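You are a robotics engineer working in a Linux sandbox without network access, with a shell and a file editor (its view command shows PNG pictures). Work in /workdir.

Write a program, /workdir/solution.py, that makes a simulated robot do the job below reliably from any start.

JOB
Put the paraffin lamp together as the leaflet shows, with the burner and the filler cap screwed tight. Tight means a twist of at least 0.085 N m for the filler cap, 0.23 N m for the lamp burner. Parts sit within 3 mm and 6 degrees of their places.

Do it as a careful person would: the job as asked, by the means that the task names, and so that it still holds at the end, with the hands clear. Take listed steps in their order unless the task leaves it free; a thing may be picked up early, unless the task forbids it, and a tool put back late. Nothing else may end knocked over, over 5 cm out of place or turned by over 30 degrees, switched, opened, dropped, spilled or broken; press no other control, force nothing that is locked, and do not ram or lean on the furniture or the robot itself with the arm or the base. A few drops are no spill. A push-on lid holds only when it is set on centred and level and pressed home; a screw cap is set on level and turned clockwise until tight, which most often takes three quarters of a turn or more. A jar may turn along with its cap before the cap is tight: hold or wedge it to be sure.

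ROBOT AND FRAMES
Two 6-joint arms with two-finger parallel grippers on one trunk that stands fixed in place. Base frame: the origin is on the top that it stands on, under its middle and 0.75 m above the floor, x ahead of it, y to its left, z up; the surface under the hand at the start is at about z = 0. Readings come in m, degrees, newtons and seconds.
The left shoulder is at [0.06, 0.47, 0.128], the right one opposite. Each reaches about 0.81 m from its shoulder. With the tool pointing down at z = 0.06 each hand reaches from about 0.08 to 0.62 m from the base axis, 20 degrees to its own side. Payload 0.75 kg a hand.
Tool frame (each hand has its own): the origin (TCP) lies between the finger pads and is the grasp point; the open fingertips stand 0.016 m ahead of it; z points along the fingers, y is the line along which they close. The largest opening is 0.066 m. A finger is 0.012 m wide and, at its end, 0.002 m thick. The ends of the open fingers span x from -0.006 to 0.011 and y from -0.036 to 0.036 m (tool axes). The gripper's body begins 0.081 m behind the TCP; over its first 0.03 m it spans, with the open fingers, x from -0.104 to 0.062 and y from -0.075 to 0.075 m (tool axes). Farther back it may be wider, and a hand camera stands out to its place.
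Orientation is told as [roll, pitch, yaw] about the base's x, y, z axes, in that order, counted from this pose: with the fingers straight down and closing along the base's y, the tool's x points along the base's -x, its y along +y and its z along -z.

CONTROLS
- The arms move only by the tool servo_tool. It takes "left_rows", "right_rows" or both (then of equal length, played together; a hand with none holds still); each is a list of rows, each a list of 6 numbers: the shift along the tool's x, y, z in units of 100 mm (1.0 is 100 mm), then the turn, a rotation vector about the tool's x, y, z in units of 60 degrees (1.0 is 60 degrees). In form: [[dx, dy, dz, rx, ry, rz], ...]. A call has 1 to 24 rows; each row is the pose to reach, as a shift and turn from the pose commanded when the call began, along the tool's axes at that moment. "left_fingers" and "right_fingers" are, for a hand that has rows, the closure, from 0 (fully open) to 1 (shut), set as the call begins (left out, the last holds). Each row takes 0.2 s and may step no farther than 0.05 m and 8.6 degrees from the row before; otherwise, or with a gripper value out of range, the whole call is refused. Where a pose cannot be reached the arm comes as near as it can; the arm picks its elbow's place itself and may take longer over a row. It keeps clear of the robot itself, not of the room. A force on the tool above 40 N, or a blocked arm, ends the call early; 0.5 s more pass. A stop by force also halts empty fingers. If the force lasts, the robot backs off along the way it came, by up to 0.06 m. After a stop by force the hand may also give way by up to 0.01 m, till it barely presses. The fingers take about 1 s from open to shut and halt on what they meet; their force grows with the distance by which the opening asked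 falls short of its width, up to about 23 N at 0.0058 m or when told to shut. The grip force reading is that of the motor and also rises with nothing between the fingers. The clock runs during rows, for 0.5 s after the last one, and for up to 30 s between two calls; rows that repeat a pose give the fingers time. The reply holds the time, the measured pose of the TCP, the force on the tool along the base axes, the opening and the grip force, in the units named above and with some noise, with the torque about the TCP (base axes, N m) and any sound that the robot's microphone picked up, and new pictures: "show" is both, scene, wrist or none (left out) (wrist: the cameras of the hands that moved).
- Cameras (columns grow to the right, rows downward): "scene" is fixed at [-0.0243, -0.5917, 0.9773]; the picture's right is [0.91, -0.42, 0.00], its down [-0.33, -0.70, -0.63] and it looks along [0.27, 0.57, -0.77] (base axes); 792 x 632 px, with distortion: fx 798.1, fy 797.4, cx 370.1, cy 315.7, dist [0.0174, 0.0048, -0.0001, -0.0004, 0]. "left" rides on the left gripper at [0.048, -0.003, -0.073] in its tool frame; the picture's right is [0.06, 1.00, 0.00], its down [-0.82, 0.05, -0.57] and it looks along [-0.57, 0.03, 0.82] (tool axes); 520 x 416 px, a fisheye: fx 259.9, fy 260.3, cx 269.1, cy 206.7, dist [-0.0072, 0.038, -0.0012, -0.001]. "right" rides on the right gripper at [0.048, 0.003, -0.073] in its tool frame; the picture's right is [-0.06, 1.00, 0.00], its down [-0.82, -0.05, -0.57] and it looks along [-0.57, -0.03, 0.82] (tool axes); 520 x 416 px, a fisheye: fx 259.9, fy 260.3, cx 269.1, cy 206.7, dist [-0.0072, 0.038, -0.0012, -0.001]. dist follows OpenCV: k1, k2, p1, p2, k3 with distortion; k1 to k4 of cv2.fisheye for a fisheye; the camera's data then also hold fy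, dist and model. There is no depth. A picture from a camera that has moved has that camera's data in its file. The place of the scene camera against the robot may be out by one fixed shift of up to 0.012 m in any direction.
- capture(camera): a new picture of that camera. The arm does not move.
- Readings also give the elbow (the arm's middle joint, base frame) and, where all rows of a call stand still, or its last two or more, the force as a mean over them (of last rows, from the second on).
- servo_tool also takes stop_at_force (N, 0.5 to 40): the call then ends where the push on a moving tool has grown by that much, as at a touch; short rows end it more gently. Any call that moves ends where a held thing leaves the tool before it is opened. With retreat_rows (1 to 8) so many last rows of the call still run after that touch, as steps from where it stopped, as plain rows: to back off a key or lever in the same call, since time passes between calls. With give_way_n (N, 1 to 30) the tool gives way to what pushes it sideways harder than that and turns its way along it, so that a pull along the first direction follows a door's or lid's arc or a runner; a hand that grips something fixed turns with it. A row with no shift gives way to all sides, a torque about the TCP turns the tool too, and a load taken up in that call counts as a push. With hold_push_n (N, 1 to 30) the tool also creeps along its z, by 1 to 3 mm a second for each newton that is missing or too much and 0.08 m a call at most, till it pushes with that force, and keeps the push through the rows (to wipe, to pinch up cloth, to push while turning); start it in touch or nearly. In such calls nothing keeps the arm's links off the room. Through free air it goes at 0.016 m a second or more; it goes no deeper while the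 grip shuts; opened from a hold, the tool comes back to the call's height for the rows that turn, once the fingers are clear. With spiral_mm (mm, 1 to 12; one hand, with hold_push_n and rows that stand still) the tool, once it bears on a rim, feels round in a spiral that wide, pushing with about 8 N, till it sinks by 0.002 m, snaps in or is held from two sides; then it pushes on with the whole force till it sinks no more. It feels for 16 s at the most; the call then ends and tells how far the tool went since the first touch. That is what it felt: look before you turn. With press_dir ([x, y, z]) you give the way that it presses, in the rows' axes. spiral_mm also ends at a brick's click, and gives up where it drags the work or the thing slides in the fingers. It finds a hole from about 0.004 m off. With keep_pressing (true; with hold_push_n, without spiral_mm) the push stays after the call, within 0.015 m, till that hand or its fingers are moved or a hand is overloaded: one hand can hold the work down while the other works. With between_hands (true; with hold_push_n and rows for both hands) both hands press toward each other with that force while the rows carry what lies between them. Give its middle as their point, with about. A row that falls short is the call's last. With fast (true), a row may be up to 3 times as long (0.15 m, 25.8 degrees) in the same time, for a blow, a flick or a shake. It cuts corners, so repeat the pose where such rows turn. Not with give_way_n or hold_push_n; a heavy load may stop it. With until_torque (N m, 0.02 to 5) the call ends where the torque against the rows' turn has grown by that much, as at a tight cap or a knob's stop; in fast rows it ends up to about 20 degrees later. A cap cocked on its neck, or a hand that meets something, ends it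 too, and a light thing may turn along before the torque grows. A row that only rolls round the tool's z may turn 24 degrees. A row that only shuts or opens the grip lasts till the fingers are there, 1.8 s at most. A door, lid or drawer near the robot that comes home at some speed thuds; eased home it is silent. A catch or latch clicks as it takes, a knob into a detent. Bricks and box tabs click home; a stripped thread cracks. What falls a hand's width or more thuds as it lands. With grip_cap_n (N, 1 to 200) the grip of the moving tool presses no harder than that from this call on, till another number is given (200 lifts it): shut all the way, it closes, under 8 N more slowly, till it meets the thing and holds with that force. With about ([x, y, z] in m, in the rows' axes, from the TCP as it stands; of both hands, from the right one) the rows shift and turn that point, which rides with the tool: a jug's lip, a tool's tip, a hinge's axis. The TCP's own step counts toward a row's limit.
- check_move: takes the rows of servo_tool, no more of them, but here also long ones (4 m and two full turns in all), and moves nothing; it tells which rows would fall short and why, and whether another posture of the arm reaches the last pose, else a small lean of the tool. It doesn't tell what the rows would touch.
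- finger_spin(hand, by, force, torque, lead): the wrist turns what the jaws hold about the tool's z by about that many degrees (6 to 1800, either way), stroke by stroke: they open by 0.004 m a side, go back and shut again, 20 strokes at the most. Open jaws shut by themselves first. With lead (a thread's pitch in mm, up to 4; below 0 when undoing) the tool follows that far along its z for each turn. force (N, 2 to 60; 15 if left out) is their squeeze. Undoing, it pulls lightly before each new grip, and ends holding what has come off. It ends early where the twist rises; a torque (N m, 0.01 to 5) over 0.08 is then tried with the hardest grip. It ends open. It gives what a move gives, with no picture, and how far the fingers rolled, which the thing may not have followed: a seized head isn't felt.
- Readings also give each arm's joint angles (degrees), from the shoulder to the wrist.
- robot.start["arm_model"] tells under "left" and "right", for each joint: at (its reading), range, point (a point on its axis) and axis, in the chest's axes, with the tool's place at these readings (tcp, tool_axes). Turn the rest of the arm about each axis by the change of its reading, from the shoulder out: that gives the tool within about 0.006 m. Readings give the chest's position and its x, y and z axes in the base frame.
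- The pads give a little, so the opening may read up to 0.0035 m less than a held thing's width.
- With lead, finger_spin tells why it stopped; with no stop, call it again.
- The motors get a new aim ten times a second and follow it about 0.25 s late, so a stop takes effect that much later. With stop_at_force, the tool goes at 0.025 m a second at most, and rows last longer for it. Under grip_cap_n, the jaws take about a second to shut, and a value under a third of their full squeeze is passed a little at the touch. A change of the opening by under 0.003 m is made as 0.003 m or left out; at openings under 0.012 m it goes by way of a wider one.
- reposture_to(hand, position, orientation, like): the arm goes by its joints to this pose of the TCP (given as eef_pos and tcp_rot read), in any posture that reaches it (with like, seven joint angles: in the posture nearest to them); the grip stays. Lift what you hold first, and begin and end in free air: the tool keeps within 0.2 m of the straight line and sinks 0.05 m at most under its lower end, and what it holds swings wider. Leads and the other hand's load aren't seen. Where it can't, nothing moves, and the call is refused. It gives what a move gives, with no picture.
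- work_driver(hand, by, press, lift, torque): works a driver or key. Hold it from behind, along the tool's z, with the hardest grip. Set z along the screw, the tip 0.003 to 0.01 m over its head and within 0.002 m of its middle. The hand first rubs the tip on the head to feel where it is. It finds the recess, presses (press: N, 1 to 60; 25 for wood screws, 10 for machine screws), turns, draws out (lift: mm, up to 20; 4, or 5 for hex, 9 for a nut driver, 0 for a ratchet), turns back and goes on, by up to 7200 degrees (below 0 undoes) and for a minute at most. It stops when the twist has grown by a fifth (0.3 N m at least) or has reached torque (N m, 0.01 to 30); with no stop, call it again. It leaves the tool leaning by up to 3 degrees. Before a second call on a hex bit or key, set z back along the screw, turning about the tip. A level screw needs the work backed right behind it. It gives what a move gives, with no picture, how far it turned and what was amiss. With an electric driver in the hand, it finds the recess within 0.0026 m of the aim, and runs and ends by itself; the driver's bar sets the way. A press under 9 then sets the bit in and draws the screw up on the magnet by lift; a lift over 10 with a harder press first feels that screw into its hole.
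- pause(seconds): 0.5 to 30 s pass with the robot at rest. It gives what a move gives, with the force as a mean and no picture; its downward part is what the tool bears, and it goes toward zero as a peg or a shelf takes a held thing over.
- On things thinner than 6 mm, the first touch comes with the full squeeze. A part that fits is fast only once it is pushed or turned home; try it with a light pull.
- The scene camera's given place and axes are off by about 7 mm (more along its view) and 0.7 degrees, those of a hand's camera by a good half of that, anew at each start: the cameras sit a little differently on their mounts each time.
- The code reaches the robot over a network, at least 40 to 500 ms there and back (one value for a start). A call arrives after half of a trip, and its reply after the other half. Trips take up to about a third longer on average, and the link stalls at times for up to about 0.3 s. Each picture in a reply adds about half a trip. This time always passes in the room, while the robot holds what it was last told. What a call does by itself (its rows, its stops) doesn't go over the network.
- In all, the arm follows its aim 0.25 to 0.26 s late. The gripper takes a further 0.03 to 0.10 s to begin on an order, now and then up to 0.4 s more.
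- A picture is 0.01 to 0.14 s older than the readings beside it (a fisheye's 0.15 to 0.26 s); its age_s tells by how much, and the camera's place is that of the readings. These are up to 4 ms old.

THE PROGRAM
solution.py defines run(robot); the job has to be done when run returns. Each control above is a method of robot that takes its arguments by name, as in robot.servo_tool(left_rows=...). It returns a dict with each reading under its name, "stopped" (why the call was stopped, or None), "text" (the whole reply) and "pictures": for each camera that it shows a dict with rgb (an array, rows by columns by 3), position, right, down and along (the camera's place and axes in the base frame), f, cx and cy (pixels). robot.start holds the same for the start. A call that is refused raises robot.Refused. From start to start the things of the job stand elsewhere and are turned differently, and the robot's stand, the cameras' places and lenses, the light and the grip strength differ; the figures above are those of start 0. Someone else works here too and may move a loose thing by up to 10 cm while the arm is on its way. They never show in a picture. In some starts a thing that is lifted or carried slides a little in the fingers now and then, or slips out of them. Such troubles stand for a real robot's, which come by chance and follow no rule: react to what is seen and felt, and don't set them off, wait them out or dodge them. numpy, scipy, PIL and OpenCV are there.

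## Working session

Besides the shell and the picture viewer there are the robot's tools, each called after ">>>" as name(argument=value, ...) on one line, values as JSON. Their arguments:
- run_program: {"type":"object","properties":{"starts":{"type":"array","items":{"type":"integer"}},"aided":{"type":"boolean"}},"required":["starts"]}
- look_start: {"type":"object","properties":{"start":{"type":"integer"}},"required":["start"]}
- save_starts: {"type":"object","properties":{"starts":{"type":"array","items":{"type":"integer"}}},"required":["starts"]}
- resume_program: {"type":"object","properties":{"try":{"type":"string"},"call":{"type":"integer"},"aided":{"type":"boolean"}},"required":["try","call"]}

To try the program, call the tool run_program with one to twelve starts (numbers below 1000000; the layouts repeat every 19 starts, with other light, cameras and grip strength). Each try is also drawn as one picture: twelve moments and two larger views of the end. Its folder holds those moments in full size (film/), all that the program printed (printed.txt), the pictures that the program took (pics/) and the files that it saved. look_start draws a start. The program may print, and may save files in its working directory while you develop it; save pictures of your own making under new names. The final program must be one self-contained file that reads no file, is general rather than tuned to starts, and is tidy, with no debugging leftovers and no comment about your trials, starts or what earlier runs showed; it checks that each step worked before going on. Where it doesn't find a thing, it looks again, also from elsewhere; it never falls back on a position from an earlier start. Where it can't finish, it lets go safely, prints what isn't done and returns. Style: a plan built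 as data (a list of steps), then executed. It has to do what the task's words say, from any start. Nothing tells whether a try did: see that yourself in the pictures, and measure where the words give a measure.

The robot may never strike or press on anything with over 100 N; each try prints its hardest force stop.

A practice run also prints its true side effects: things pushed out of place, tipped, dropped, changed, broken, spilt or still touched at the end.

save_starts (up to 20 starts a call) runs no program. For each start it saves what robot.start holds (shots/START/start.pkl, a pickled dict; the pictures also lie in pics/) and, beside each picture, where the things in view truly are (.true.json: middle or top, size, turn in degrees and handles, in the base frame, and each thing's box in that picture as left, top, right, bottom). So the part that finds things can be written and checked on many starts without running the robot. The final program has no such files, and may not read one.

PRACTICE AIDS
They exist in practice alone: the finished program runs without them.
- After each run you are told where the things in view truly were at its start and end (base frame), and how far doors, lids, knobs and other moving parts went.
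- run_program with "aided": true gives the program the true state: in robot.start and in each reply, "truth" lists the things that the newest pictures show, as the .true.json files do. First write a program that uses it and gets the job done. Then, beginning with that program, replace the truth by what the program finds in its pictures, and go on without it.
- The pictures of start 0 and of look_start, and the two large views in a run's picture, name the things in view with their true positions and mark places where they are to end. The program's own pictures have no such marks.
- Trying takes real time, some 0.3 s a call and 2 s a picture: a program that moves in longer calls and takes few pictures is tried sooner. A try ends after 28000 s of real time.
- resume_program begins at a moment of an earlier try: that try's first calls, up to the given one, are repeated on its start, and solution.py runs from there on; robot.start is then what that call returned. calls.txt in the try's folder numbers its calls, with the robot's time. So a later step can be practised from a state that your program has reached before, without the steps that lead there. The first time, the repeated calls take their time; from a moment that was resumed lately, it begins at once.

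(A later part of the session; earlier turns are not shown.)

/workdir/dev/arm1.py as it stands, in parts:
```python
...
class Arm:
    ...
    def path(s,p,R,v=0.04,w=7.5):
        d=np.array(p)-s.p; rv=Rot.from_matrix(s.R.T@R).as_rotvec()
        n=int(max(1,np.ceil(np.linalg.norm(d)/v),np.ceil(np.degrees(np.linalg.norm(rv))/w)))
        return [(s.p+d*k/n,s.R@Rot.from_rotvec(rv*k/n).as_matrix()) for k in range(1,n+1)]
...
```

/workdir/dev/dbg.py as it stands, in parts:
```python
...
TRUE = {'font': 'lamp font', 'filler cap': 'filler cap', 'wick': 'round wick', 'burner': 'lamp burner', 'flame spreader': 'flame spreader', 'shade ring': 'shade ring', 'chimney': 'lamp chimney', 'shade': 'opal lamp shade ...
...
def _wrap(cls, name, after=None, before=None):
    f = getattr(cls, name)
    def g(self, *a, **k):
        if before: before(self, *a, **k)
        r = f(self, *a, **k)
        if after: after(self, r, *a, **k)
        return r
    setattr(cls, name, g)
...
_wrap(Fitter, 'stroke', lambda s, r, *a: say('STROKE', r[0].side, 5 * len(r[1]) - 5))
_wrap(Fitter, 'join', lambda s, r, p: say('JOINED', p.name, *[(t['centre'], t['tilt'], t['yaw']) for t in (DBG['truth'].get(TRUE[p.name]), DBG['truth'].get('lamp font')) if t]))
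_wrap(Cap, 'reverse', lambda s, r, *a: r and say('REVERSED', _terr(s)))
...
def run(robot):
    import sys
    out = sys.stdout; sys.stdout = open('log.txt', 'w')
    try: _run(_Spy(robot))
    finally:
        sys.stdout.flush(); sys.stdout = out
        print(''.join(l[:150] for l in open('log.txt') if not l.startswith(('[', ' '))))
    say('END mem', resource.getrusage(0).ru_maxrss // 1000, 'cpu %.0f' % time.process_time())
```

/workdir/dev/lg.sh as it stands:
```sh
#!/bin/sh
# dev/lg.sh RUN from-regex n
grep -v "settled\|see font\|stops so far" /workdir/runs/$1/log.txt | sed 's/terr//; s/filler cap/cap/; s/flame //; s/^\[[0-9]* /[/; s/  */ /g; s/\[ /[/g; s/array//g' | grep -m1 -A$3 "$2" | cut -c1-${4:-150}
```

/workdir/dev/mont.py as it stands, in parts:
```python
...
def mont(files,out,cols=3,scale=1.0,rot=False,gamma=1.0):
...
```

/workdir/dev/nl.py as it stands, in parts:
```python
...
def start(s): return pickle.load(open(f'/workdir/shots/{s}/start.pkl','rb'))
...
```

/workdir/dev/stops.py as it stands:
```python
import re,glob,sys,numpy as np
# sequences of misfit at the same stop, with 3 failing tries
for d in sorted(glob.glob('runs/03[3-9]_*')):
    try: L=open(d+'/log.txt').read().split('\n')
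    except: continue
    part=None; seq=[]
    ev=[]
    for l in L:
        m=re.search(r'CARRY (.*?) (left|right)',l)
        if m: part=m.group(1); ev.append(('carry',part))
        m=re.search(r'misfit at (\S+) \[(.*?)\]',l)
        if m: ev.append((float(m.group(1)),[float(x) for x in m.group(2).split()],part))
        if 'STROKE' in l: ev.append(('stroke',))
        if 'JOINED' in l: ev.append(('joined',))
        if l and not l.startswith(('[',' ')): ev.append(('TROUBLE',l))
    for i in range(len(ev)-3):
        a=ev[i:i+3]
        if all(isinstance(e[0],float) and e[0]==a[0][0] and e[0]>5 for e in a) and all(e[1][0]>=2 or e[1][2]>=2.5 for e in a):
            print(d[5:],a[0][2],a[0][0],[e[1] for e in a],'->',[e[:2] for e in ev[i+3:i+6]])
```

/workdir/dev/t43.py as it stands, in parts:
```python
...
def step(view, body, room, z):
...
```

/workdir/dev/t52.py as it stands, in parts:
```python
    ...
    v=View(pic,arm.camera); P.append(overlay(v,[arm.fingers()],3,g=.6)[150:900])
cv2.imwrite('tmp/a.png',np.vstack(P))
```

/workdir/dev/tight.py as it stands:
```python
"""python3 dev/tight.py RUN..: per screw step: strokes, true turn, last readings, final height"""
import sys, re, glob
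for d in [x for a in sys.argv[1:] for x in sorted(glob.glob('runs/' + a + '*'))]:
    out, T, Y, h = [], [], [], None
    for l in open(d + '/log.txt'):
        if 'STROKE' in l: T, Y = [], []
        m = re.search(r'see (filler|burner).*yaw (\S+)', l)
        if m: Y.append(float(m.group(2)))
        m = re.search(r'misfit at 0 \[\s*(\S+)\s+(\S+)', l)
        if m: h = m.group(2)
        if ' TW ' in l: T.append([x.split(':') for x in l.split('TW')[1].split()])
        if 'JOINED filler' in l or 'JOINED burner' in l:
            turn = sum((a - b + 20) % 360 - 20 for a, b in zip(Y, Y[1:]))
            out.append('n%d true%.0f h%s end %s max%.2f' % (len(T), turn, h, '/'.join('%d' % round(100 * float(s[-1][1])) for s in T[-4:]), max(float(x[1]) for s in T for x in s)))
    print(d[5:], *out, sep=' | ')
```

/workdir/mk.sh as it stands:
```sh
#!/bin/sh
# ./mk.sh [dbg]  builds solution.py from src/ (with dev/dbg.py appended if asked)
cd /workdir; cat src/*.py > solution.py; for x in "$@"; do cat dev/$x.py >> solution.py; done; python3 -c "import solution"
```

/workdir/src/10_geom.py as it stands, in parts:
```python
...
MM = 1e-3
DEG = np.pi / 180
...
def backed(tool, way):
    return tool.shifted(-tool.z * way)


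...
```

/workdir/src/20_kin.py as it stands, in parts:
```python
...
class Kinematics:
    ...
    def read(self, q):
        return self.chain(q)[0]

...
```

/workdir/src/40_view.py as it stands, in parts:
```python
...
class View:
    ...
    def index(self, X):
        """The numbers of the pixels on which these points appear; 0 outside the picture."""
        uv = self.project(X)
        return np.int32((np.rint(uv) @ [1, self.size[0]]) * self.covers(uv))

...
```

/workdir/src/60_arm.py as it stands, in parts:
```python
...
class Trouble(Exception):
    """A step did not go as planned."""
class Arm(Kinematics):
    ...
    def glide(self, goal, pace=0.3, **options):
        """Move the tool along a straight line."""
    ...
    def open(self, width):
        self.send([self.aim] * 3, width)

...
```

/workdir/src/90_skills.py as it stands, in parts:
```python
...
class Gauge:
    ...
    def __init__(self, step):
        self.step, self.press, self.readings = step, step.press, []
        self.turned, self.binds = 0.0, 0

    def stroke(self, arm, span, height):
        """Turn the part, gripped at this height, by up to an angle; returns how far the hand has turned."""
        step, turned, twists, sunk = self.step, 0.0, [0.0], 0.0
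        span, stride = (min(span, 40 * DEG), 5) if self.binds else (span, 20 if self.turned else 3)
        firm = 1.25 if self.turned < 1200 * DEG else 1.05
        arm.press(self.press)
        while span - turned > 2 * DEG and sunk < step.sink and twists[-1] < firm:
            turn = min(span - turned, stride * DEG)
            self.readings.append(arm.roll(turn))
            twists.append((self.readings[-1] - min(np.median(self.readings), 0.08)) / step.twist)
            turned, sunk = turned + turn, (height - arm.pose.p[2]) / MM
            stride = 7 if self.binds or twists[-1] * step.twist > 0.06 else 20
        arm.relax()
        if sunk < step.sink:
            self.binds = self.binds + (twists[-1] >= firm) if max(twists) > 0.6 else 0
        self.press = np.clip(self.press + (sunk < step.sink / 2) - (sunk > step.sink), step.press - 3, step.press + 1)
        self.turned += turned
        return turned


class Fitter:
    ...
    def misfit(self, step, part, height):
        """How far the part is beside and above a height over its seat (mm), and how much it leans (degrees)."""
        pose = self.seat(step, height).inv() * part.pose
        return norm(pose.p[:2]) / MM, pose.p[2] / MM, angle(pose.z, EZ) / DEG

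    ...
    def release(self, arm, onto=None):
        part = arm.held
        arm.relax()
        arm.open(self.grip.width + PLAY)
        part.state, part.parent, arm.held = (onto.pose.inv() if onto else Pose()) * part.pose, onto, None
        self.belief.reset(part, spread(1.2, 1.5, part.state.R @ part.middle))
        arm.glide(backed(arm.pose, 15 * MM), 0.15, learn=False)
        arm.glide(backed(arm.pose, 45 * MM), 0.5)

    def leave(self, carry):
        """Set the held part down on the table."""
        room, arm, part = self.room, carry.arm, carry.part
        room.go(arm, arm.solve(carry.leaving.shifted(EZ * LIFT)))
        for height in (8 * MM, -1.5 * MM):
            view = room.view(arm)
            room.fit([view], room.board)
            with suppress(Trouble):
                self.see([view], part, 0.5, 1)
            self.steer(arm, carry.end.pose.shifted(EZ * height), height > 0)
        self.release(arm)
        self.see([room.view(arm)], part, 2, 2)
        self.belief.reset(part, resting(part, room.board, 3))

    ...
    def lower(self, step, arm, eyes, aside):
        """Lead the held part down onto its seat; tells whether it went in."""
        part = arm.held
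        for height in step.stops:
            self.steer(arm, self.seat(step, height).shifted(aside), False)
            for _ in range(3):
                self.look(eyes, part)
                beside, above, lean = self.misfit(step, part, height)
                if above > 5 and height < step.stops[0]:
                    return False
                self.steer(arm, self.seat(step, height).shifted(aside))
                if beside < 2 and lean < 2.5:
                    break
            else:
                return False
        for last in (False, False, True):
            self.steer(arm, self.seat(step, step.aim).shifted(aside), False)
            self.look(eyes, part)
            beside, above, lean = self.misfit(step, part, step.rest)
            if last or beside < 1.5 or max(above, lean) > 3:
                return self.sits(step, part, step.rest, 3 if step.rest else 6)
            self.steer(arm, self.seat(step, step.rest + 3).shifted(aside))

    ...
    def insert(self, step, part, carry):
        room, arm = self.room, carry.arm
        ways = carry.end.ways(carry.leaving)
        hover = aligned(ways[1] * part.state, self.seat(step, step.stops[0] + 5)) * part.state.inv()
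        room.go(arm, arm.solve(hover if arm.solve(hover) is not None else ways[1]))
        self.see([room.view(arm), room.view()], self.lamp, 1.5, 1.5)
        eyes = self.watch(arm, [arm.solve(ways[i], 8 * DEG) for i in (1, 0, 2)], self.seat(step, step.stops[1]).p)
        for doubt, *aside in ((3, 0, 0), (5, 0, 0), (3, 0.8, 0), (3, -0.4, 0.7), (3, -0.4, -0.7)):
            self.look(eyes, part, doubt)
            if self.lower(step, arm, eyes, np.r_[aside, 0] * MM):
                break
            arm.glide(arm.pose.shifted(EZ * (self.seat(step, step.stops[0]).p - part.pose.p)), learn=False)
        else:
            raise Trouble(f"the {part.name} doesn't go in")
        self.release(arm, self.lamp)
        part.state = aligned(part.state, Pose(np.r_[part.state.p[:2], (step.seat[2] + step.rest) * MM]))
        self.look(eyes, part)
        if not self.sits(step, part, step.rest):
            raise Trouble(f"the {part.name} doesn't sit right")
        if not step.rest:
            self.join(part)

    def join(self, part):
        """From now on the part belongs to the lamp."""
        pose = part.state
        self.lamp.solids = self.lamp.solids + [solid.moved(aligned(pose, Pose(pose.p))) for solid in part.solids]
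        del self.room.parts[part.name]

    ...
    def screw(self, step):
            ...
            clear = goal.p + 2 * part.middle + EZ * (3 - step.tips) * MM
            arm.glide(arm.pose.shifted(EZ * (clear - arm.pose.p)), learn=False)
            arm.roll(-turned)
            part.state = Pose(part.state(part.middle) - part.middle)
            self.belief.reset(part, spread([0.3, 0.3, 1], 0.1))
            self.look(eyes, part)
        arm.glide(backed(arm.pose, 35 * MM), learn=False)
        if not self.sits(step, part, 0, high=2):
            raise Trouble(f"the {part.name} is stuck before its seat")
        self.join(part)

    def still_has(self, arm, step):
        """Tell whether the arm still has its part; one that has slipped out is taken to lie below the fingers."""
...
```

>>> run_program(starts=[208,206,209,210,211,212,213,214,216], aided=true)

```text
start 208: the program ran to its end; ended at 1602 s after 752 calls; force stops 0; side effects: none; picture: runs/041_start208/film.png
truly, at the start (base frame, m): round wick middle [0.415, 0.08, 0.039], turned 14.0 degrees; flame spreader middle [0.15, -0.077, 0.018], turned 70.0 degrees; shade ring middle [0.453, -0.225, 0.026], turned 121.0 degrees; lamp chimney middle [0.26, 0.209, 0.079], turned 179.0 degrees; opal lamp shade middle [0.38, 0.31, 0.052], turned -90.0 degrees; filler cap middle [0.147, 0.229, 0.007], turned -164.0 degrees; lamp burner middle [0.142, 0.067, 0.025], turned 27.0 degrees; lamp font middle [0.29, 0.04, 0.095], turned -90.0 degrees; lamp board middle [0.32, 0.04, 0.012], turned -90.0 degrees; paraffin lamp leaflet middle [0.626, 0.318, 0.133], turned -100.0 degrees
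truly, at the end (base frame, m): shade ring middle [0.288, 0.042, 0.168], turned -166.0 degrees; lamp chimney middle [0.288, 0.042, 0.221], turned 161.0 degrees; opal lamp shade middle [0.288, 0.042, 0.213], turned -86.0 degrees; filler cap middle [0.288, -0.01, 0.128], turned -47.0 degrees; lamp burner middle [0.289, 0.042, 0.145], turned 40.0 degrees; khaki shorts middle [0.341, -0.473, 0.034], its own corners (two of the hem, then the upper outer ends) [[0.351, -0.428, 0.001], [0.222, -0.437, 0.001], [0.223, -0.541, 0.006], [0.371, -0.567, 0.002]], the middle of its top edge [0.265, -0.494, 0.001], 18% lying open
filler cap: the filler cap has moved
The lamp is put together.

[1054 c752 1602s] END mem 319 cpu 82

start 206: the program ran to its end; ended at 1267 s after 701 calls; force stops 0; side effects: none; picture: runs/041_start206/film.png
truly, at the start (base frame, m): round wick middle [0.125, 0.16, 0.015], turned -88.0 degrees; flame spreader middle [0.412, -0.089, 0.03], turned 27.0 degrees; shade ring middle [0.433, -0.231, 0.026], turned 116.0 degrees; lamp chimney middle [0.357, 0.199, 0.079], turned 89.0 degrees; opal lamp shade middle [0.35, 0.402, 0.052], turned -93.0 degrees; filler cap middle [0.418, 0.277, 0.019], turned -155.0 degrees; lamp burner middle [0.268, -0.259, 0.037], turned 149.0 degrees; lamp font middle [0.29, 0.04, 0.095], turned -90.0 degrees; lamp board middle [0.32, 0.04, 0.012], turned -90.0 degrees; paraffin lamp leaflet middle [0.627, 0.288, 0.133], turned -91.0 degrees
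truly, at the end (base frame, m): shade ring middle [0.289, 0.041, 0.168], turned -174.0 degrees; lamp chimney middle [0.288, 0.041, 0.221], turned 80.0 degrees; opal lamp shade middle [0.289, 0.04, 0.213], turned -122.0 degrees; filler cap middle [0.288, -0.011, 0.128], turned -161.0 degrees; lamp burner middle [0.289, 0.042, 0.145], turned 150.0 degrees; khaki shorts middle [0.341, -0.473, 0.034], its own corners (two of the hem, then the upper outer ends) [[0.351, -0.428, 0.001], [0.222, -0.437, 0.001], [0.223, -0.541, 0.006], [0.371, -0.567, 0.002]], the middle of its top edge [0.265, -0.494, 0.001], 18% lying open
The lamp is put together.

[884 c701 1267s] END mem 317 cpu 70

start 209: the program ran to its end; ended at 1257 s after 714 calls; force stops 0; side effects: none; picture: runs/041_start209/film.png
truly, at the start (base frame, m): round wick middle [0.223, 0.332, 0.039], turned 4.0 degrees; flame spreader middle [0.381, -0.257, 0.03], turned 115.0 degrees; shade ring middle [0.426, -0.089, 0.026], turned 64.0 degrees; lamp chimney middle [0.145, 0.314, 0.067], turned -162.0 degrees; opal lamp shade middle [0.38, 0.36, 0.052], turned -90.0 degrees; filler cap middle [0.224, 0.424, 0.019], turned 106.0 degrees; lamp burner middle [0.252, -0.054, 0.037], turned -79.0 degrees; lamp font middle [0.29, 0.09, 0.095], turned -90.0 degrees; khaki shorts middle [0.341, -0.424, 0.034], its own corners (two of the hem, then the upper outer ends) [[0.351, -0.378, 0.001], [0.222, -0.387, 0.001], [0.223, -0.491, 0.006], [0.371, -0.517, 0.002]], the middle of its top edge [0.265, -0.444, 0.001], 18% lying open; lamp board middle [0.32, 0.09, 0.012], turned -90.0 degrees; paraffin lamp leaflet middle [0.621, 0.318, 0.133], turned -87.0 degrees
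truly, at the end (base frame, m): shade ring middle [0.29, 0.091, 0.168], turned 105.0 degrees; lamp chimney middle [0.29, 0.091, 0.221], turned -158.0 degrees; opal lamp shade middle [0.289, 0.09, 0.213], turned -143.0 degrees; filler cap middle [0.289, 0.039, 0.128], turned 62.0 degrees; lamp burner middle [0.289, 0.091, 0.145], turned -116.0 degrees; khaki shorts middle [0.341, -0.424, 0.034], its own corners (two of the hem, then the upper outer ends) [[0.351, -0.378, 0.001], [0.222, -0.387, 0.001], [0.223, -0.491, 0.006], [0.371, -0.517, 0.002]], the middle of its top edge [0.265, -0.444, 0.001], 18% lying open
The lamp is put together.

[902 c714 1256s] END mem 321 cpu 73

start 210: the program ran to its end; ended at 1411 s after 754 calls; force stops 0; side effects: none; picture: runs/041_start210/film.png
truly, at the start (base frame, m): round wick middle [0.146, -0.045, 0.027], turned -167.0 degrees; flame spreader middle [0.48, -0.053, 0.018], turned 56.0 degrees; shade ring middle [0.465, -0.179, 0.026], turned 178.0 degrees; lamp chimney middle [0.432, 0.154, 0.079], turned -156.0 degrees; opal lamp shade middle [0.348, 0.399, 0.052], turned 161.0 degrees; filler cap middle [0.254, 0.237, 0.019], turned 165.0 degrees; lamp burner middle [0.313, -0.266, 0.037], turned -163.0 degrees; lamp font middle [0.29, 0.04, 0.095], turned -90.0 degrees; lamp board middle [0.32, 0.04, 0.012], turned -90.0 degrees; khaki shorts middle [0.341, -0.473, 0.034], its own corners (two of the hem, then the upper outer ends) [[0.351, -0.428, 0.001], [0.222, -0.437, 0.001], [0.223, -0.541, 0.006], [0.371, -0.567, 0.002]], the middle of its top edge [0.265, -0.494, 0.001], 18% lying open; paraffin lamp leaflet middle [0.612, 0.324, 0.133], turned -89.0 degrees
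truly, at the end (base frame, m): shade ring middle [0.289, 0.04, 0.168], turned -106.0 degrees; lamp chimney middle [0.289, 0.04, 0.221], turned 171.0 degrees; opal lamp shade middle [0.289, 0.04, 0.213], turned 122.0 degrees; filler cap middle [0.288, -0.011, 0.128], turned 152.0 degrees; lamp burner middle [0.288, 0.041, 0.145], turned -127.0 degrees; khaki shorts middle [0.341, -0.473, 0.034], its own corners (two of the hem, then the upper outer ends) [[0.351, -0.428, 0.001], [0.222, -0.437, 0.001], [0.223, -0.541, 0.006], [0.371, -0.567, 0.002]], the middle of its top edge [0.265, -0.494, 0.001], 18% lying open; paraffin lamp leaflet middle [0.612, 0.324, 0.133], turned -89.0 degrees
The lamp is put together.

[983 c754 1411s] END mem 323 cpu 80

start 211: the program ran to its end; ended at 1578 s after 713 calls; force stops 0; side effects: none; picture: runs/041_start211/film.png
truly, at the start (base frame, m): round wick middle [0.417, -0.01, 0.039], turned -39.0 degrees; flame spreader middle [0.395, -0.119, 0.03], turned 178.0 degrees; shade ring middle [0.373, -0.26, 0.026], turned 14.0 degrees; lamp chimney middle [0.063, 0.114, 0.026], turned 108.0 degrees; opal lamp shade middle [0.38, 0.31, 0.052], turned -90.0 degrees; filler cap middle [0.155, 0.279, 0.007], turned 23.0 degrees; lamp burner middle [0.15, 0.183, 0.032], turned 143.0 degrees; lamp font middle [0.29, 0.04, 0.095], turned -90.0 degrees; lamp board middle [0.32, 0.04, 0.012], turned -90.0 degrees; paraffin lamp leaflet middle [0.617, 0.305, 0.133], turned -87.0 degrees
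truly, at the end (base frame, m): shade ring middle [0.284, 0.042, 0.168], turned 79.0 degrees; lamp chimney middle [0.285, 0.042, 0.221], turned 127.0 degrees; opal lamp shade middle [0.285, 0.042, 0.213], turned -130.0 degrees; filler cap middle [0.281, -0.009, 0.128], turned -55.0 degrees; lamp burner middle [0.284, 0.044, 0.145], turned -143.0 degrees; khaki shorts middle [0.341, -0.474, 0.034], its own corners (two of the hem, then the upper outer ends) [[0.351, -0.428, 0.001], [0.222, -0.437, 0.001], [0.223, -0.541, 0.006], [0.371, -0.567, 0.002]], the middle of its top edge [0.265, -0.494, 0.001], 18% lying open
flame spreader: the flame spreader has moved
The lamp is put together.

[1065 c713 1578s] END mem 323 cpu 85

start 212: the program ran to its end; ended at 1364 s after 674 calls; force stops 0; side effects: none; picture: runs/041_start212/film.png
truly, at the start (base frame, m): round wick middle [0.135, 0.317, 0.015], turned 90.0 degrees; flame spreader middle [0.371, -0.125, 0.03], turned -91.0 degrees; shade ring middle [0.395, -0.26, 0.026], turned -168.0 degrees; lamp chimney middle [0.211, 0.176, 0.079], turned -135.0 degrees; opal lamp shade middle [0.363, 0.318, 0.052], turned 119.0 degrees; filler cap middle [0.403, 0.142, 0.019], turned 42.0 degrees; lamp burner middle [0.49, -0.08, 0.032], turned -170.0 degrees; lamp font middle [0.29, 0.04, 0.095], turned -90.0 degrees; lamp board middle [0.32, 0.04, 0.012], turned -90.0 degrees; paraffin lamp leaflet middle [0.619, 0.288, 0.133], turned -88.0 degrees
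truly, at the end (base frame, m): shade ring middle [0.288, 0.041, 0.168], turned -95.0 degrees; lamp chimney middle [0.287, 0.041, 0.221], turned -130.0 degrees; opal lamp shade middle [0.287, 0.041, 0.213], turned 61.0 degrees; filler cap middle [0.286, -0.01, 0.128], turned 40.0 degrees; lamp burner middle [0.287, 0.042, 0.145], turned -162.0 degrees; khaki shorts middle [0.341, -0.473, 0.034], its own corners (two of the hem, then the upper outer ends) [[0.351, -0.428, 0.001], [0.222, -0.437, 0.001], [0.223, -0.541, 0.006], [0.371, -0.567, 0.002]], the middle of its top edge [0.265, -0.494, 0.001], 18% lying open
The lamp is put together.

[949 c674 1364s] END mem 321 cpu 68

start 213: the program ran to its end; ended at 1526 s after 701 calls; force stops 0; side effects: none; picture: runs/041_start213/film.png
truly, at the start (base frame, m): round wick middle [0.452, -0.006, 0.039], turned -179.0 degrees; flame spreader middle [0.149, -0.049, 0.018], turned -169.0 degrees; shade ring middle [0.43, -0.202, 0.026], turned -40.0 degrees; lamp chimney middle [0.209, 0.37, 0.079], turned 45.0 degrees; opal lamp shade middle [0.347, 0.33, 0.052], turned 103.0 degrees; filler cap middle [0.128, 0.233, 0.007], turned -43.0 degrees; lamp burner middle [0.259, -0.11, 0.037], turned -90.0 degrees; lamp font middle [0.29, 0.04, 0.095], turned -90.0 degrees; lamp board middle [0.32, 0.04, 0.012], turned -90.0 degrees; paraffin lamp leaflet middle [0.622, 0.276, 0.133], turned -81.0 degrees; khaki shorts middle [0.341, -0.473, 0.034], its own corners (two of the hem, then the upper outer ends) [[0.351, -0.428, 0.001], [0.222, -0.437, 0.001], [0.223, -0.541, 0.006], [0.371, -0.567, 0.002]], the middle of its top edge [0.265, -0.494, 0.001], 18% lying open
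truly, at the end (base frame, m): shade ring middle [0.288, 0.042, 0.168], turned 26.0 degrees; lamp chimney middle [0.287, 0.043, 0.221], turned 10.0 degrees; opal lamp shade middle [0.287, 0.042, 0.213], turned 44.0 degrees; filler cap middle [0.285, -0.009, 0.128], turned 127.0 degrees; lamp burner middle [0.287, 0.043, 0.145], turned -98.0 degrees; khaki shorts middle [0.341, -0.473, 0.034], its own corners (two of the hem, then the upper outer ends) [[0.351, -0.428, 0.001], [0.222, -0.437, 0.001], [0.223, -0.541, 0.006], [0.371, -0.567, 0.002]], the middle of its top edge [0.265, -0.494, 0.001], 18% lying open
The lamp is put together.

[1025 c701 1526s] END mem 324 cpu 94

start 214: the program ran to its end; ended at 1435 s after 783 calls; force stops 0; side effects: none; picture: runs/041_start214/film.png
truly, at the start (base frame, m): round wick middle [0.22, 0.358, 0.039], turned 59.0 degrees; flame spreader middle [0.431, -0.139, 0.03], turned -174.0 degrees; shade ring middle [0.389, -0.294, 0.026], turned -177.0 degrees; lamp chimney middle [0.601, 0.009, 0.026], turned -88.0 degrees; opal lamp shade middle [0.38, 0.31, 0.052], turned -90.0 degrees; filler cap middle [0.206, 0.305, 0.019], turned -109.0 degrees; lamp burner middle [0.154, -0.269, 0.033], turned -139.0 degrees; lamp font middle [0.29, 0.04, 0.095], turned -90.0 degrees; lamp board middle [0.32, 0.04, 0.012], turned -90.0 degrees; paraffin lamp leaflet middle [0.622, 0.28, 0.133], turned -90.0 degrees
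truly, at the end (base frame, m): shade ring middle [0.29, 0.041, 0.168], turned -101.0 degrees; lamp chimney middle [0.291, 0.041, 0.221], turned -77.0 degrees; opal lamp shade middle [0.291, 0.041, 0.213], turned -136.0 degrees; filler cap middle [0.289, -0.011, 0.128], turned -106.0 degrees; lamp burner middle [0.291, 0.042, 0.145], turned 106.0 degrees; khaki shorts middle [0.341, -0.473, 0.034], its own corners (two of the hem, then the upper outer ends) [[0.351, -0.428, 0.001], [0.222, -0.437, 0.001], [0.223, -0.541, 0.006], [0.371, -0.567, 0.002]], the middle of its top edge [0.265, -0.494, 0.001], 18% lying open
The lamp is put together.

[991 c783 1435s] END mem 319 cpu 81

start 216: the program ran to its end; ended at 1541 s after 780 calls; force stops 0; side effects: none; picture: runs/041_start216/film.png
truly, at the start (base frame, m): round wick middle [0.346, 0.184, 0.039], turned 115.0 degrees; flame spreader middle [0.073, 0.092, 0.012], turned 89.0 degrees; shade ring middle [0.447, -0.14, 0.026], turned 158.0 degrees; lamp chimney middle [0.432, 0.172, 0.079], turned -111.0 degrees; opal lamp shade middle [0.383, 0.401, 0.052], turned 72.0 degrees; filler cap middle [0.179, 0.018, 0.019], turned -163.0 degrees; lamp burner middle [0.196, -0.255, 0.037], turned -162.0 degrees; lamp font middle [0.29, 0.04, 0.095], turned -90.0 degrees; lamp board middle [0.32, 0.04, 0.012], turned -90.0 degrees; paraffin lamp leaflet middle [0.592, 0.279, 0.133], turned -91.0 degrees
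truly, at the end (base frame, m): shade ring middle [0.288, 0.042, 0.168], turned -152.0 degrees; lamp chimney middle [0.288, 0.042, 0.221], turned -134.0 degrees; opal lamp shade middle [0.288, 0.042, 0.213], turned 11.0 degrees; filler cap middle [0.286, -0.01, 0.128], turned -139.0 degrees; lamp burner middle [0.288, 0.043, 0.145], turned -147.0 degrees; khaki shorts middle [0.341, -0.473, 0.034], its own corners (two of the hem, then the upper outer ends) [[0.351, -0.428, 0.001], [0.222, -0.437, 0.001], [0.223, -0.541, 0.006], [0.371, -0.567, 0.002]], the middle of its top edge [0.265, -0.494, 0.001], 18% lying open
The lamp is put together.

[1059 c780 1540s] END mem 317 cpu 77
```

```bash
cd /workdir && python3 dev/tight.py 041; python3 dev/stops.py | cut -c1-200 | tail -3; dev/lg.sh 041_start208 "has moved" 44 140 | grep -v "^     "; sed -n 60,100p runs/040_start208/calls.txt | tr '\n' ';'
```

```text
041_start206 | n10 true733 h0.4 end 7/15/17/17 max0.17 | n5 true735 h-0.1 end 8/46/48/76 max0.76
041_start208 | n11 true736 h0.4 end 15/28/22/32 max0.32 | n5 true732 h0.2 end 11/42/47/41 max0.47
041_start209 | n10 true721 h0.5 end 2/19/17/31 max0.31 | n5 true717 h0.2 end 4/43/40/50 max0.50
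041_start210 | n10 true721 h0.3 end 4/19/23/39 max0.39 | n5 true712 h0.2 end 7/40/37/47 max0.47
041_start211 | n10 true720 h0.6 end 5/20/16/24 max0.24 | n5 true732 h0.3 end 5/38/41/45 max0.45
041_start212 | n11 true737 h0.6 end 12/17/16/17 max0.17 | n5 true730 h-0.1 end 10/39/46/47 max0.47
041_start213 | n11 true735 h0.4 end 12/18/32/30 max0.32 | n5 true732 h0.2 end 8/41/39/44 max0.44
041_start214 | n12 true736 h0.7 end 26/-1/22/22 max0.26 | n5 true730 h0.2 end 5/42/42/44 max0.44
041_start216 | n13 true721 h0.3 end -2/22/26/22 max0.28 | n5 true718 h0.2 end 8/44/41/52 max0.52
039_start112 chimney 20.0 [[2.1, -0.3, 0.7], [2.5, 0.1, 0.6], [3.4, 0.2, 1.3]] -> [(9.0, [3.6, 6.6, 1.5]), (54.0, [2.9, -0.5, 0.5]), (54.0, [2.3, -0.7, 0.2])]
039_start131 chimney 9.0 [[2.8, 5.0, 0.3], [2.2, 4.2, 1.9], [2.1, 3.7, 1.3]] -> [('TROUBLE', "chimney: the chimney isn't where it should be"), ('carry', 'chimney'), (54.0, [1.3, -2.2, 0.7])]
cap: the filler cap has moved
[c36 143s] LET GO
[c62 224s] LOCATED board [318.6 38.7 -0. ] [9.1 7.9 8.1 9.1 9.1 8.9 8.8 9.3 8.2 8.4 8.4 8.8] mem 319
 leaflet [623.6 320.3 132.3] [-1. 3.6 -0.7] tilt 1/0 yaw -100.0
 font [288.3 38.5 95.1] [-0.3 -0.2 0.1] tilt 0/0 yaw -90.0
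 cap [117.1 306.1 7. ] [-1.4 0.4 -0. ] tilt 0/0 yaw -161.0
 wick [414.2 78.5 38.8] [0.6 -0.2 -0.2] tilt 1/0 yaw 14.0
 burner [139.8 66.5 24.3] [-0.8 0.8 -0.7] tilt 1/0 yaw 27.0
 spreader [147.8 -78.7 17.9] [-0.8 -0.3 -0.1] tilt 0/0 yaw 70.0
 shade ring [452.2 -227.4 26.1] [0.6 -1.1 0.1] tilt 1/0 yaw 121.0
 chimney [258.2 208.1 80. ] [-0.4 0.4 1. ] tilt 0/0 yaw 179.0
 shade [378.7 309.5 52.2] [0.1 0.8 0.2] tilt 0/0 yaw -90.0
[c63 224s] plan cap
[c63 224s] CARRY cap left grip z 8 beta 11 cost 1.1+0.0 to seat q [62.3 -13.1 149.2 9.7 50.9 -139.6] [64.8 28. 66. 0.1 73.2 -1.7]
[c66 243s] see cap #4 sup 0.63 moved [0. 0.1 -0.7] 0.2 [-1.4 0.2 -0.8] tilt 0/0 yaw -161.0
[c69 251s] see cap #5 sup 0.58 moved [-0.2 -0.4 0.1] 0.3 [-1.6 -0.2 -0.6] tilt 1/0 yaw -161.0
[c71 258s] shut left 23.8 30.6
[c73 262s] see cap #6 sup 0.64 moved [-0.2 0. 0.3] 0.3 [-2. 0.5 -1.3] tilt 1/0 yaw -161.0
[c73 262s] route left 5
[c78 277s] route right 2
[c81 294s] WATCH (([-207.7, -83.9, 53.7]), ([93.4, 3.3, 107.7, -48.1, 59.3, 91.6])) own [-25.6 59.5 101.4]
[c83 294s] see cap #7 sup 0.59 moved [-1.1 1.3 0.3] 0.7 [-0.4 -1.4 1.4] tilt 1/0 yaw -31.0
[c86 297s] see cap #8 sup 0.55 moved [-0.1 0.1 -0. ] 0.2 [-0. -1.2 0.9] tilt 1/1 yaw -31.0
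[c86 297s] misfit at 26 [1.7 -4.6 0.8] [1.1 1.3]
[c92 306s] see cap #9 sup 0.51 moved [-0. 0. 0.] 0.1 [-0.1 -1.1 0.2] tilt 0/2 yaw -31.0
[c92 306s] misfit at 15 [2.4 -1.3 0.1] [1.1 2.1]
[c96 310s] see cap #10 sup 0.52 moved [-0.1 0.2 0.2] 0.2 [-0.2 -0.6 0.4] tilt 0/2 yaw -31.0
[c96 310s] misfit at 15 [0.5 -0. 0.1] [-0.5 -0.1]
[c104 320s] see cap #11 sup 0.50 moved [-0.1 0.2 0.1] 1.1 [0.2 -0.5 0.7] tilt 1/0 yaw -30.0
[c104 320s] misfit at 5 [0.5 -0.8 1. ] [0.4 0.3]
[c104 320s] misfit at 5 [0.5 -0.8 1. ] [0.4 0.3]
[c110 329s] see cap #12 sup 0.58 moved [-0.6 0.2 -0.5] 0.9 [-0.1 -0.1 0.9] tilt 1/0 yaw -30.0
[c110 329s] misfit at 5 [0.2 -0.5 0.9] [0.2 -0.1]
[c110 329s] misfit at 0 [0.2 4.5 0.9] [0.2 -0.1]
[c110 329s] STROKE left 90
[c110 329s] route right 6
[c114 353s] WATCH (([124.3, -231.1, 59.8]), ([28.7, 14.6, 90.9, 39.2, 79.4, -99.3])) own [-36.1 67.4 140.4]
[c114 353s] route left 2
[c117 358s] see cap #13 sup 0.52 moved [-0.1 -0. 0.3] 0.7 [-0.3 0. 1. ] tilt 1/0 yaw -30.0
[c117 358s] misfit at 0 [0.2 4.8 1.3] [0.2 -0.1]
[c120 367s] shut left 23.599999999999998 30.8
[c120 367s] press 4
[c128 380s] TW 3:0.05:-0.2 20:0.04:-0.3 20:0.03:-0.5 20:0.07:-1.0 20:0.07:-1.1 7:0.08:-1.1
[c133 386s] see cap #14 sup 0.51 moved [0.3 -0. -0.5] 0.2 [-0.1 -0.2 0.4] tilt 0/0 yaw -120.0
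[c133 386s] misfit at 0 [0.1 4.3 0.2] [0.1 -0. ]
60 208.0 s servo_tool;61 208.3 s capture;62 208.8 s capture;63 210.8 s servo_tool;64 213.7 s servo_tool;65 213.9 s capture;66 214.4 s capture;67 216.8 s servo_tool;68 218.5 s servo_tool;69 221.8 s servo_tool;70 222.1 s capture;71 222.5 s capture;72 224.9 s servo_tool;73 225.2 s capture;74 225.7 s capture;75 227.5 s servo_tool;76 227.9 s capture;77 228.4 s capture;78 231.6 s servo_tool;79 232.8 s servo_tool;80 236.1 s servo_tool;81 236.4 s capture;82 236.9 s capture;83 239.1 s servo_tool;84 242.1 s servo_tool;85 242.4 s capture;86 243.0 s capture;87 244.7 s servo_tool;88 246.3 s servo_tool;89 249.6 s servo_tool;90 250.7 s reposture_to;91 251.7 s reposture_to;92 254.4 s servo_tool;93 259.9 s servo_tool;94 265.1 s servo_tool;95 271.2 s servo_tool;96 276.7 s servo_tool;97 281.9 s servo_tool;98 282.3 s capture;99 282.8 s capture;100 287.6 s servo_tool;
```

```bash
cd /workdir && for s in 200 206; do grep "reposture" runs/040_start$s/calls.txt | tr '\n' ';'; echo; done; cat > dev/near.py <<'E'
"""dev/near.py RUN call n_before n_after : montage of the pictures around a call of a clean run"""
import sys, glob, re, os
sys.path.insert(0,'dev'); from mont import mont
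d='runs/'+sys.argv[1]; call=int(sys.argv[2])
k=sum(1 for l in open(d+'/calls.txt') if 'capture' in l and int(l.split()[0])<=call)
F=sorted(glob.glob(d+'/pics/*.png'),key=lambda f:int(os.path.basename(f).split('_')[0]))[3:]
import cv2,numpy as np
sel=F[max(k-int(sys.argv[3]),0):k+int(sys.argv[4])]
ims=[]
for f in sel:
    i=cv2.imread(f)
    i=cv2.resize(i,(520,416),interpolation=cv2.INTER_AREA) if 'scene' in f else i[::-1,::-1].copy()
    cv2.putText(i,os.path.basename(f),(3,18),0,0.7,(0,255,255),1); ims.append(i)
mont(ims,'tmp/a.png',4,float(sys.argv[5]) if len(sys.argv)>5 else .75,False,.7)
E
```

```text
1 0.9 s reposture_to;2 2.0 s reposture_to;587 1277.2 s reposture_to;588 1278.3 s reposture_to;589 1279.4 s reposture_to;739 1647.8 s reposture_to;740 1649.0 s reposture_to;
1 0.8 s reposture_to;2 1.6 s reposture_to;554 997.4 s reposture_to;555 998.2 s reposture_to;750 1389.3 s reposture_to;751 1390.0 s reposture_to;
```

```bash
cd /workdir && python3 dev/near.py 040_start206 554 7 1 && cp tmp/a.png tmp/b.png && python3 dev/near.py 040_start200 587 4 8 .6
```

```text
(no output)
```

View /workdir/tmp/b.png

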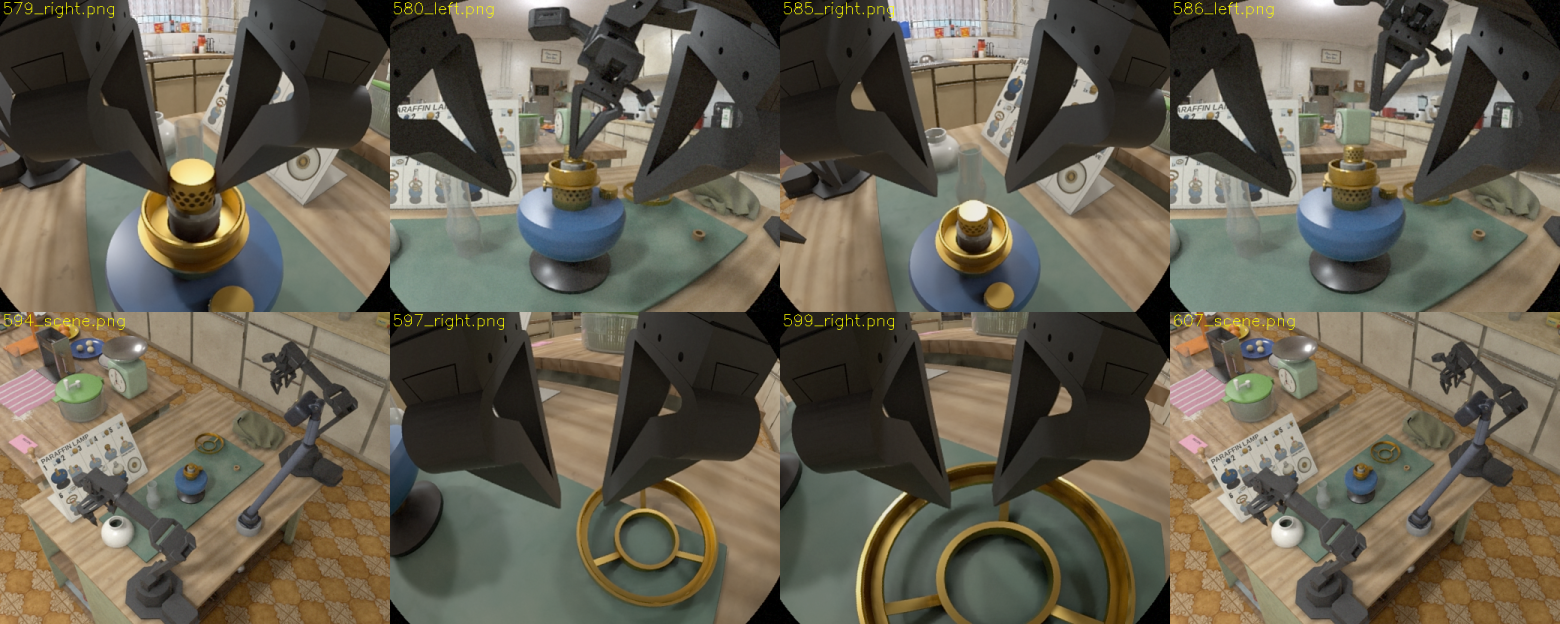

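View /workdir/tmp/a.png

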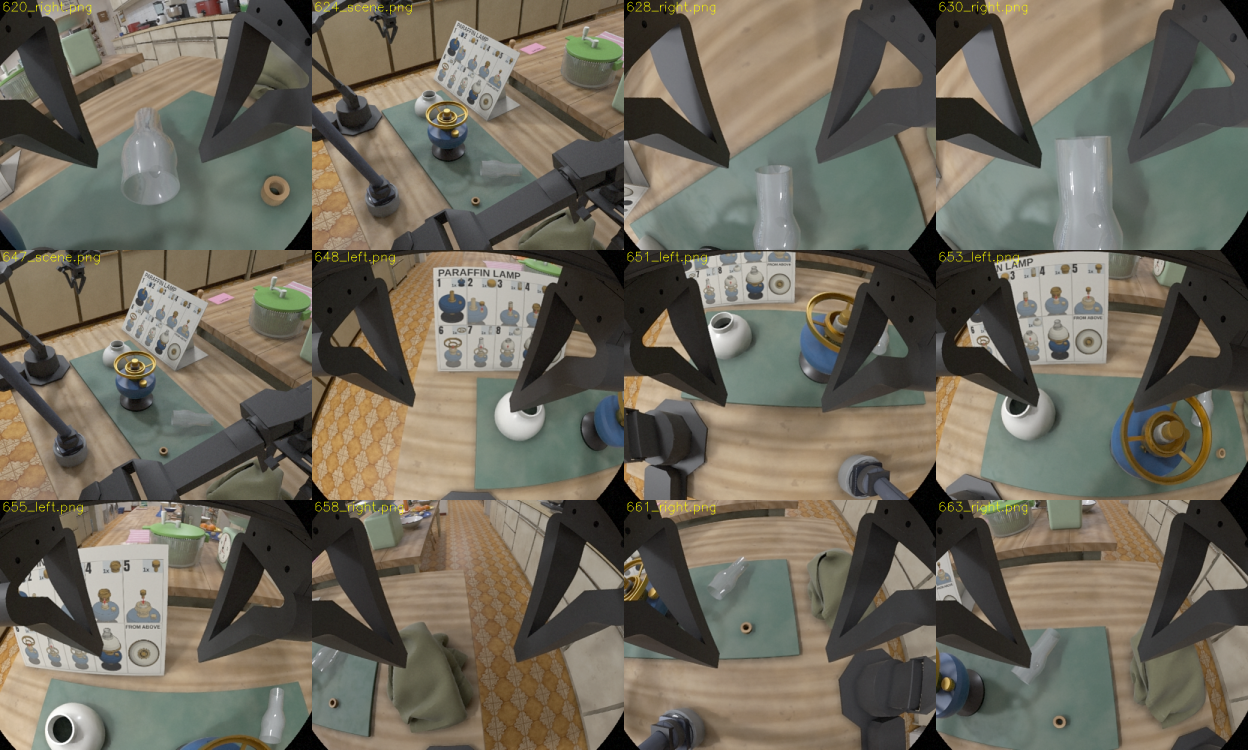

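```bash
cd /workdir && cat dev/inj.py && python3 - <<'E'
p='src/90_skills.py'
s=open(p).read()
def sub(a,b):
    global s
    assert s.count(a)==1,a
    s=s.replace(a,b)
sub('''                if beside < 2 and lean < 2.5:
                    break
            else:
                return False
''','''                if beside < 2 and lean < 2.5:
                    break
            if beside > 2:
                return False
''')
sub('''        arm.glide(backed(arm.pose, 45 * MM), 0.5)
''','''        with suppress(Trouble):
            arm.glide(backed(arm.pose, 45 * MM), 0.5)
''')
sub('''        self.turned, self.binds = 0.0, 0
''','''        self.turned, self.binds, self.twist = 0.0, 0, 0.0
''')
sub('''        self.turned += turned
''','''        self.turned, self.twist = self.turned + turned, twists[-1] * step.twist
''')
sub('''        if not step.rest:
            self.join(part)

    def join(self, part):
        """From now on the part belongs to the lamp."""
        pose = part.state
''','''        if not step.rest:
            self.join(step, part)

    def join(self, step, part):
        """From now on the part belongs to the lamp."""
        pose, (beside, above, lean) = part.state, self.misfit(step, part, 0)
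        print(f"{part.name}: in place within {np.hypot(beside, above):.1f} mm and {lean:.1f} degrees")
''')
sub('''            raise Trouble(f"the {part.name} is stuck before its seat")
        self.join(part)
''','''            raise Trouble(f"the {part.name} is stuck before its seat")
        print(f"{part.name}: tight at {gauge.twist:.2f} N m after {gauge.turned / DEG:.0f} degrees")
        self.join(step, part)
''')
open(p,'w').write(s)
p='dev/dbg.py'
s=open(p).read()
sub("_wrap(Fitter, 'join', lambda s, r, p:","_wrap(Fitter, 'join', lambda s, r, st, p:")
sub("if not l.startswith(('[', ' '))))","if not l.startswith(('[', ' ')) and 'in place within' not in l and 'tight at' not in l))")
open(p,'w').write(s)
E
cat > dev/inj2.py <<'E'

# inject: the first release of some parts onto the lamp ends in a Trouble
_INJ = set()
def _rel(s, r, arm, onto=None):
    part = [p for p in s.room.parts.values() if p.parent is onto and onto]
    if part and part[0].name not in _INJ:
        _INJ.add(part[0].name); k = list(TRUE).index(part[0].name)
        if part[0].name == 'filler cap' or (k + int(s.room.robot.start['left_eef_pos'][2] * 1e4)) % 2:
            raise Trouble('INJECTED')
_wrap(Fitter, 'release', _rel)
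E
./mk.sh dbg inj2
```

```text
_see2 = Fitter.see; INJ = set()
def see2(s, views, body, shift, turn):
    if 'up' not in DBG: DBG['up'] = DBG['truth']['lamp chimney']['tilt'] < 45
    if DBG['up'] and isinstance(body.parent, Arm) and body.name not in INJ:
        INJ.add(body.name); raise Trouble('injected')
    _see2(s, views, body, shift, turn)
Fitter.see = see2
```

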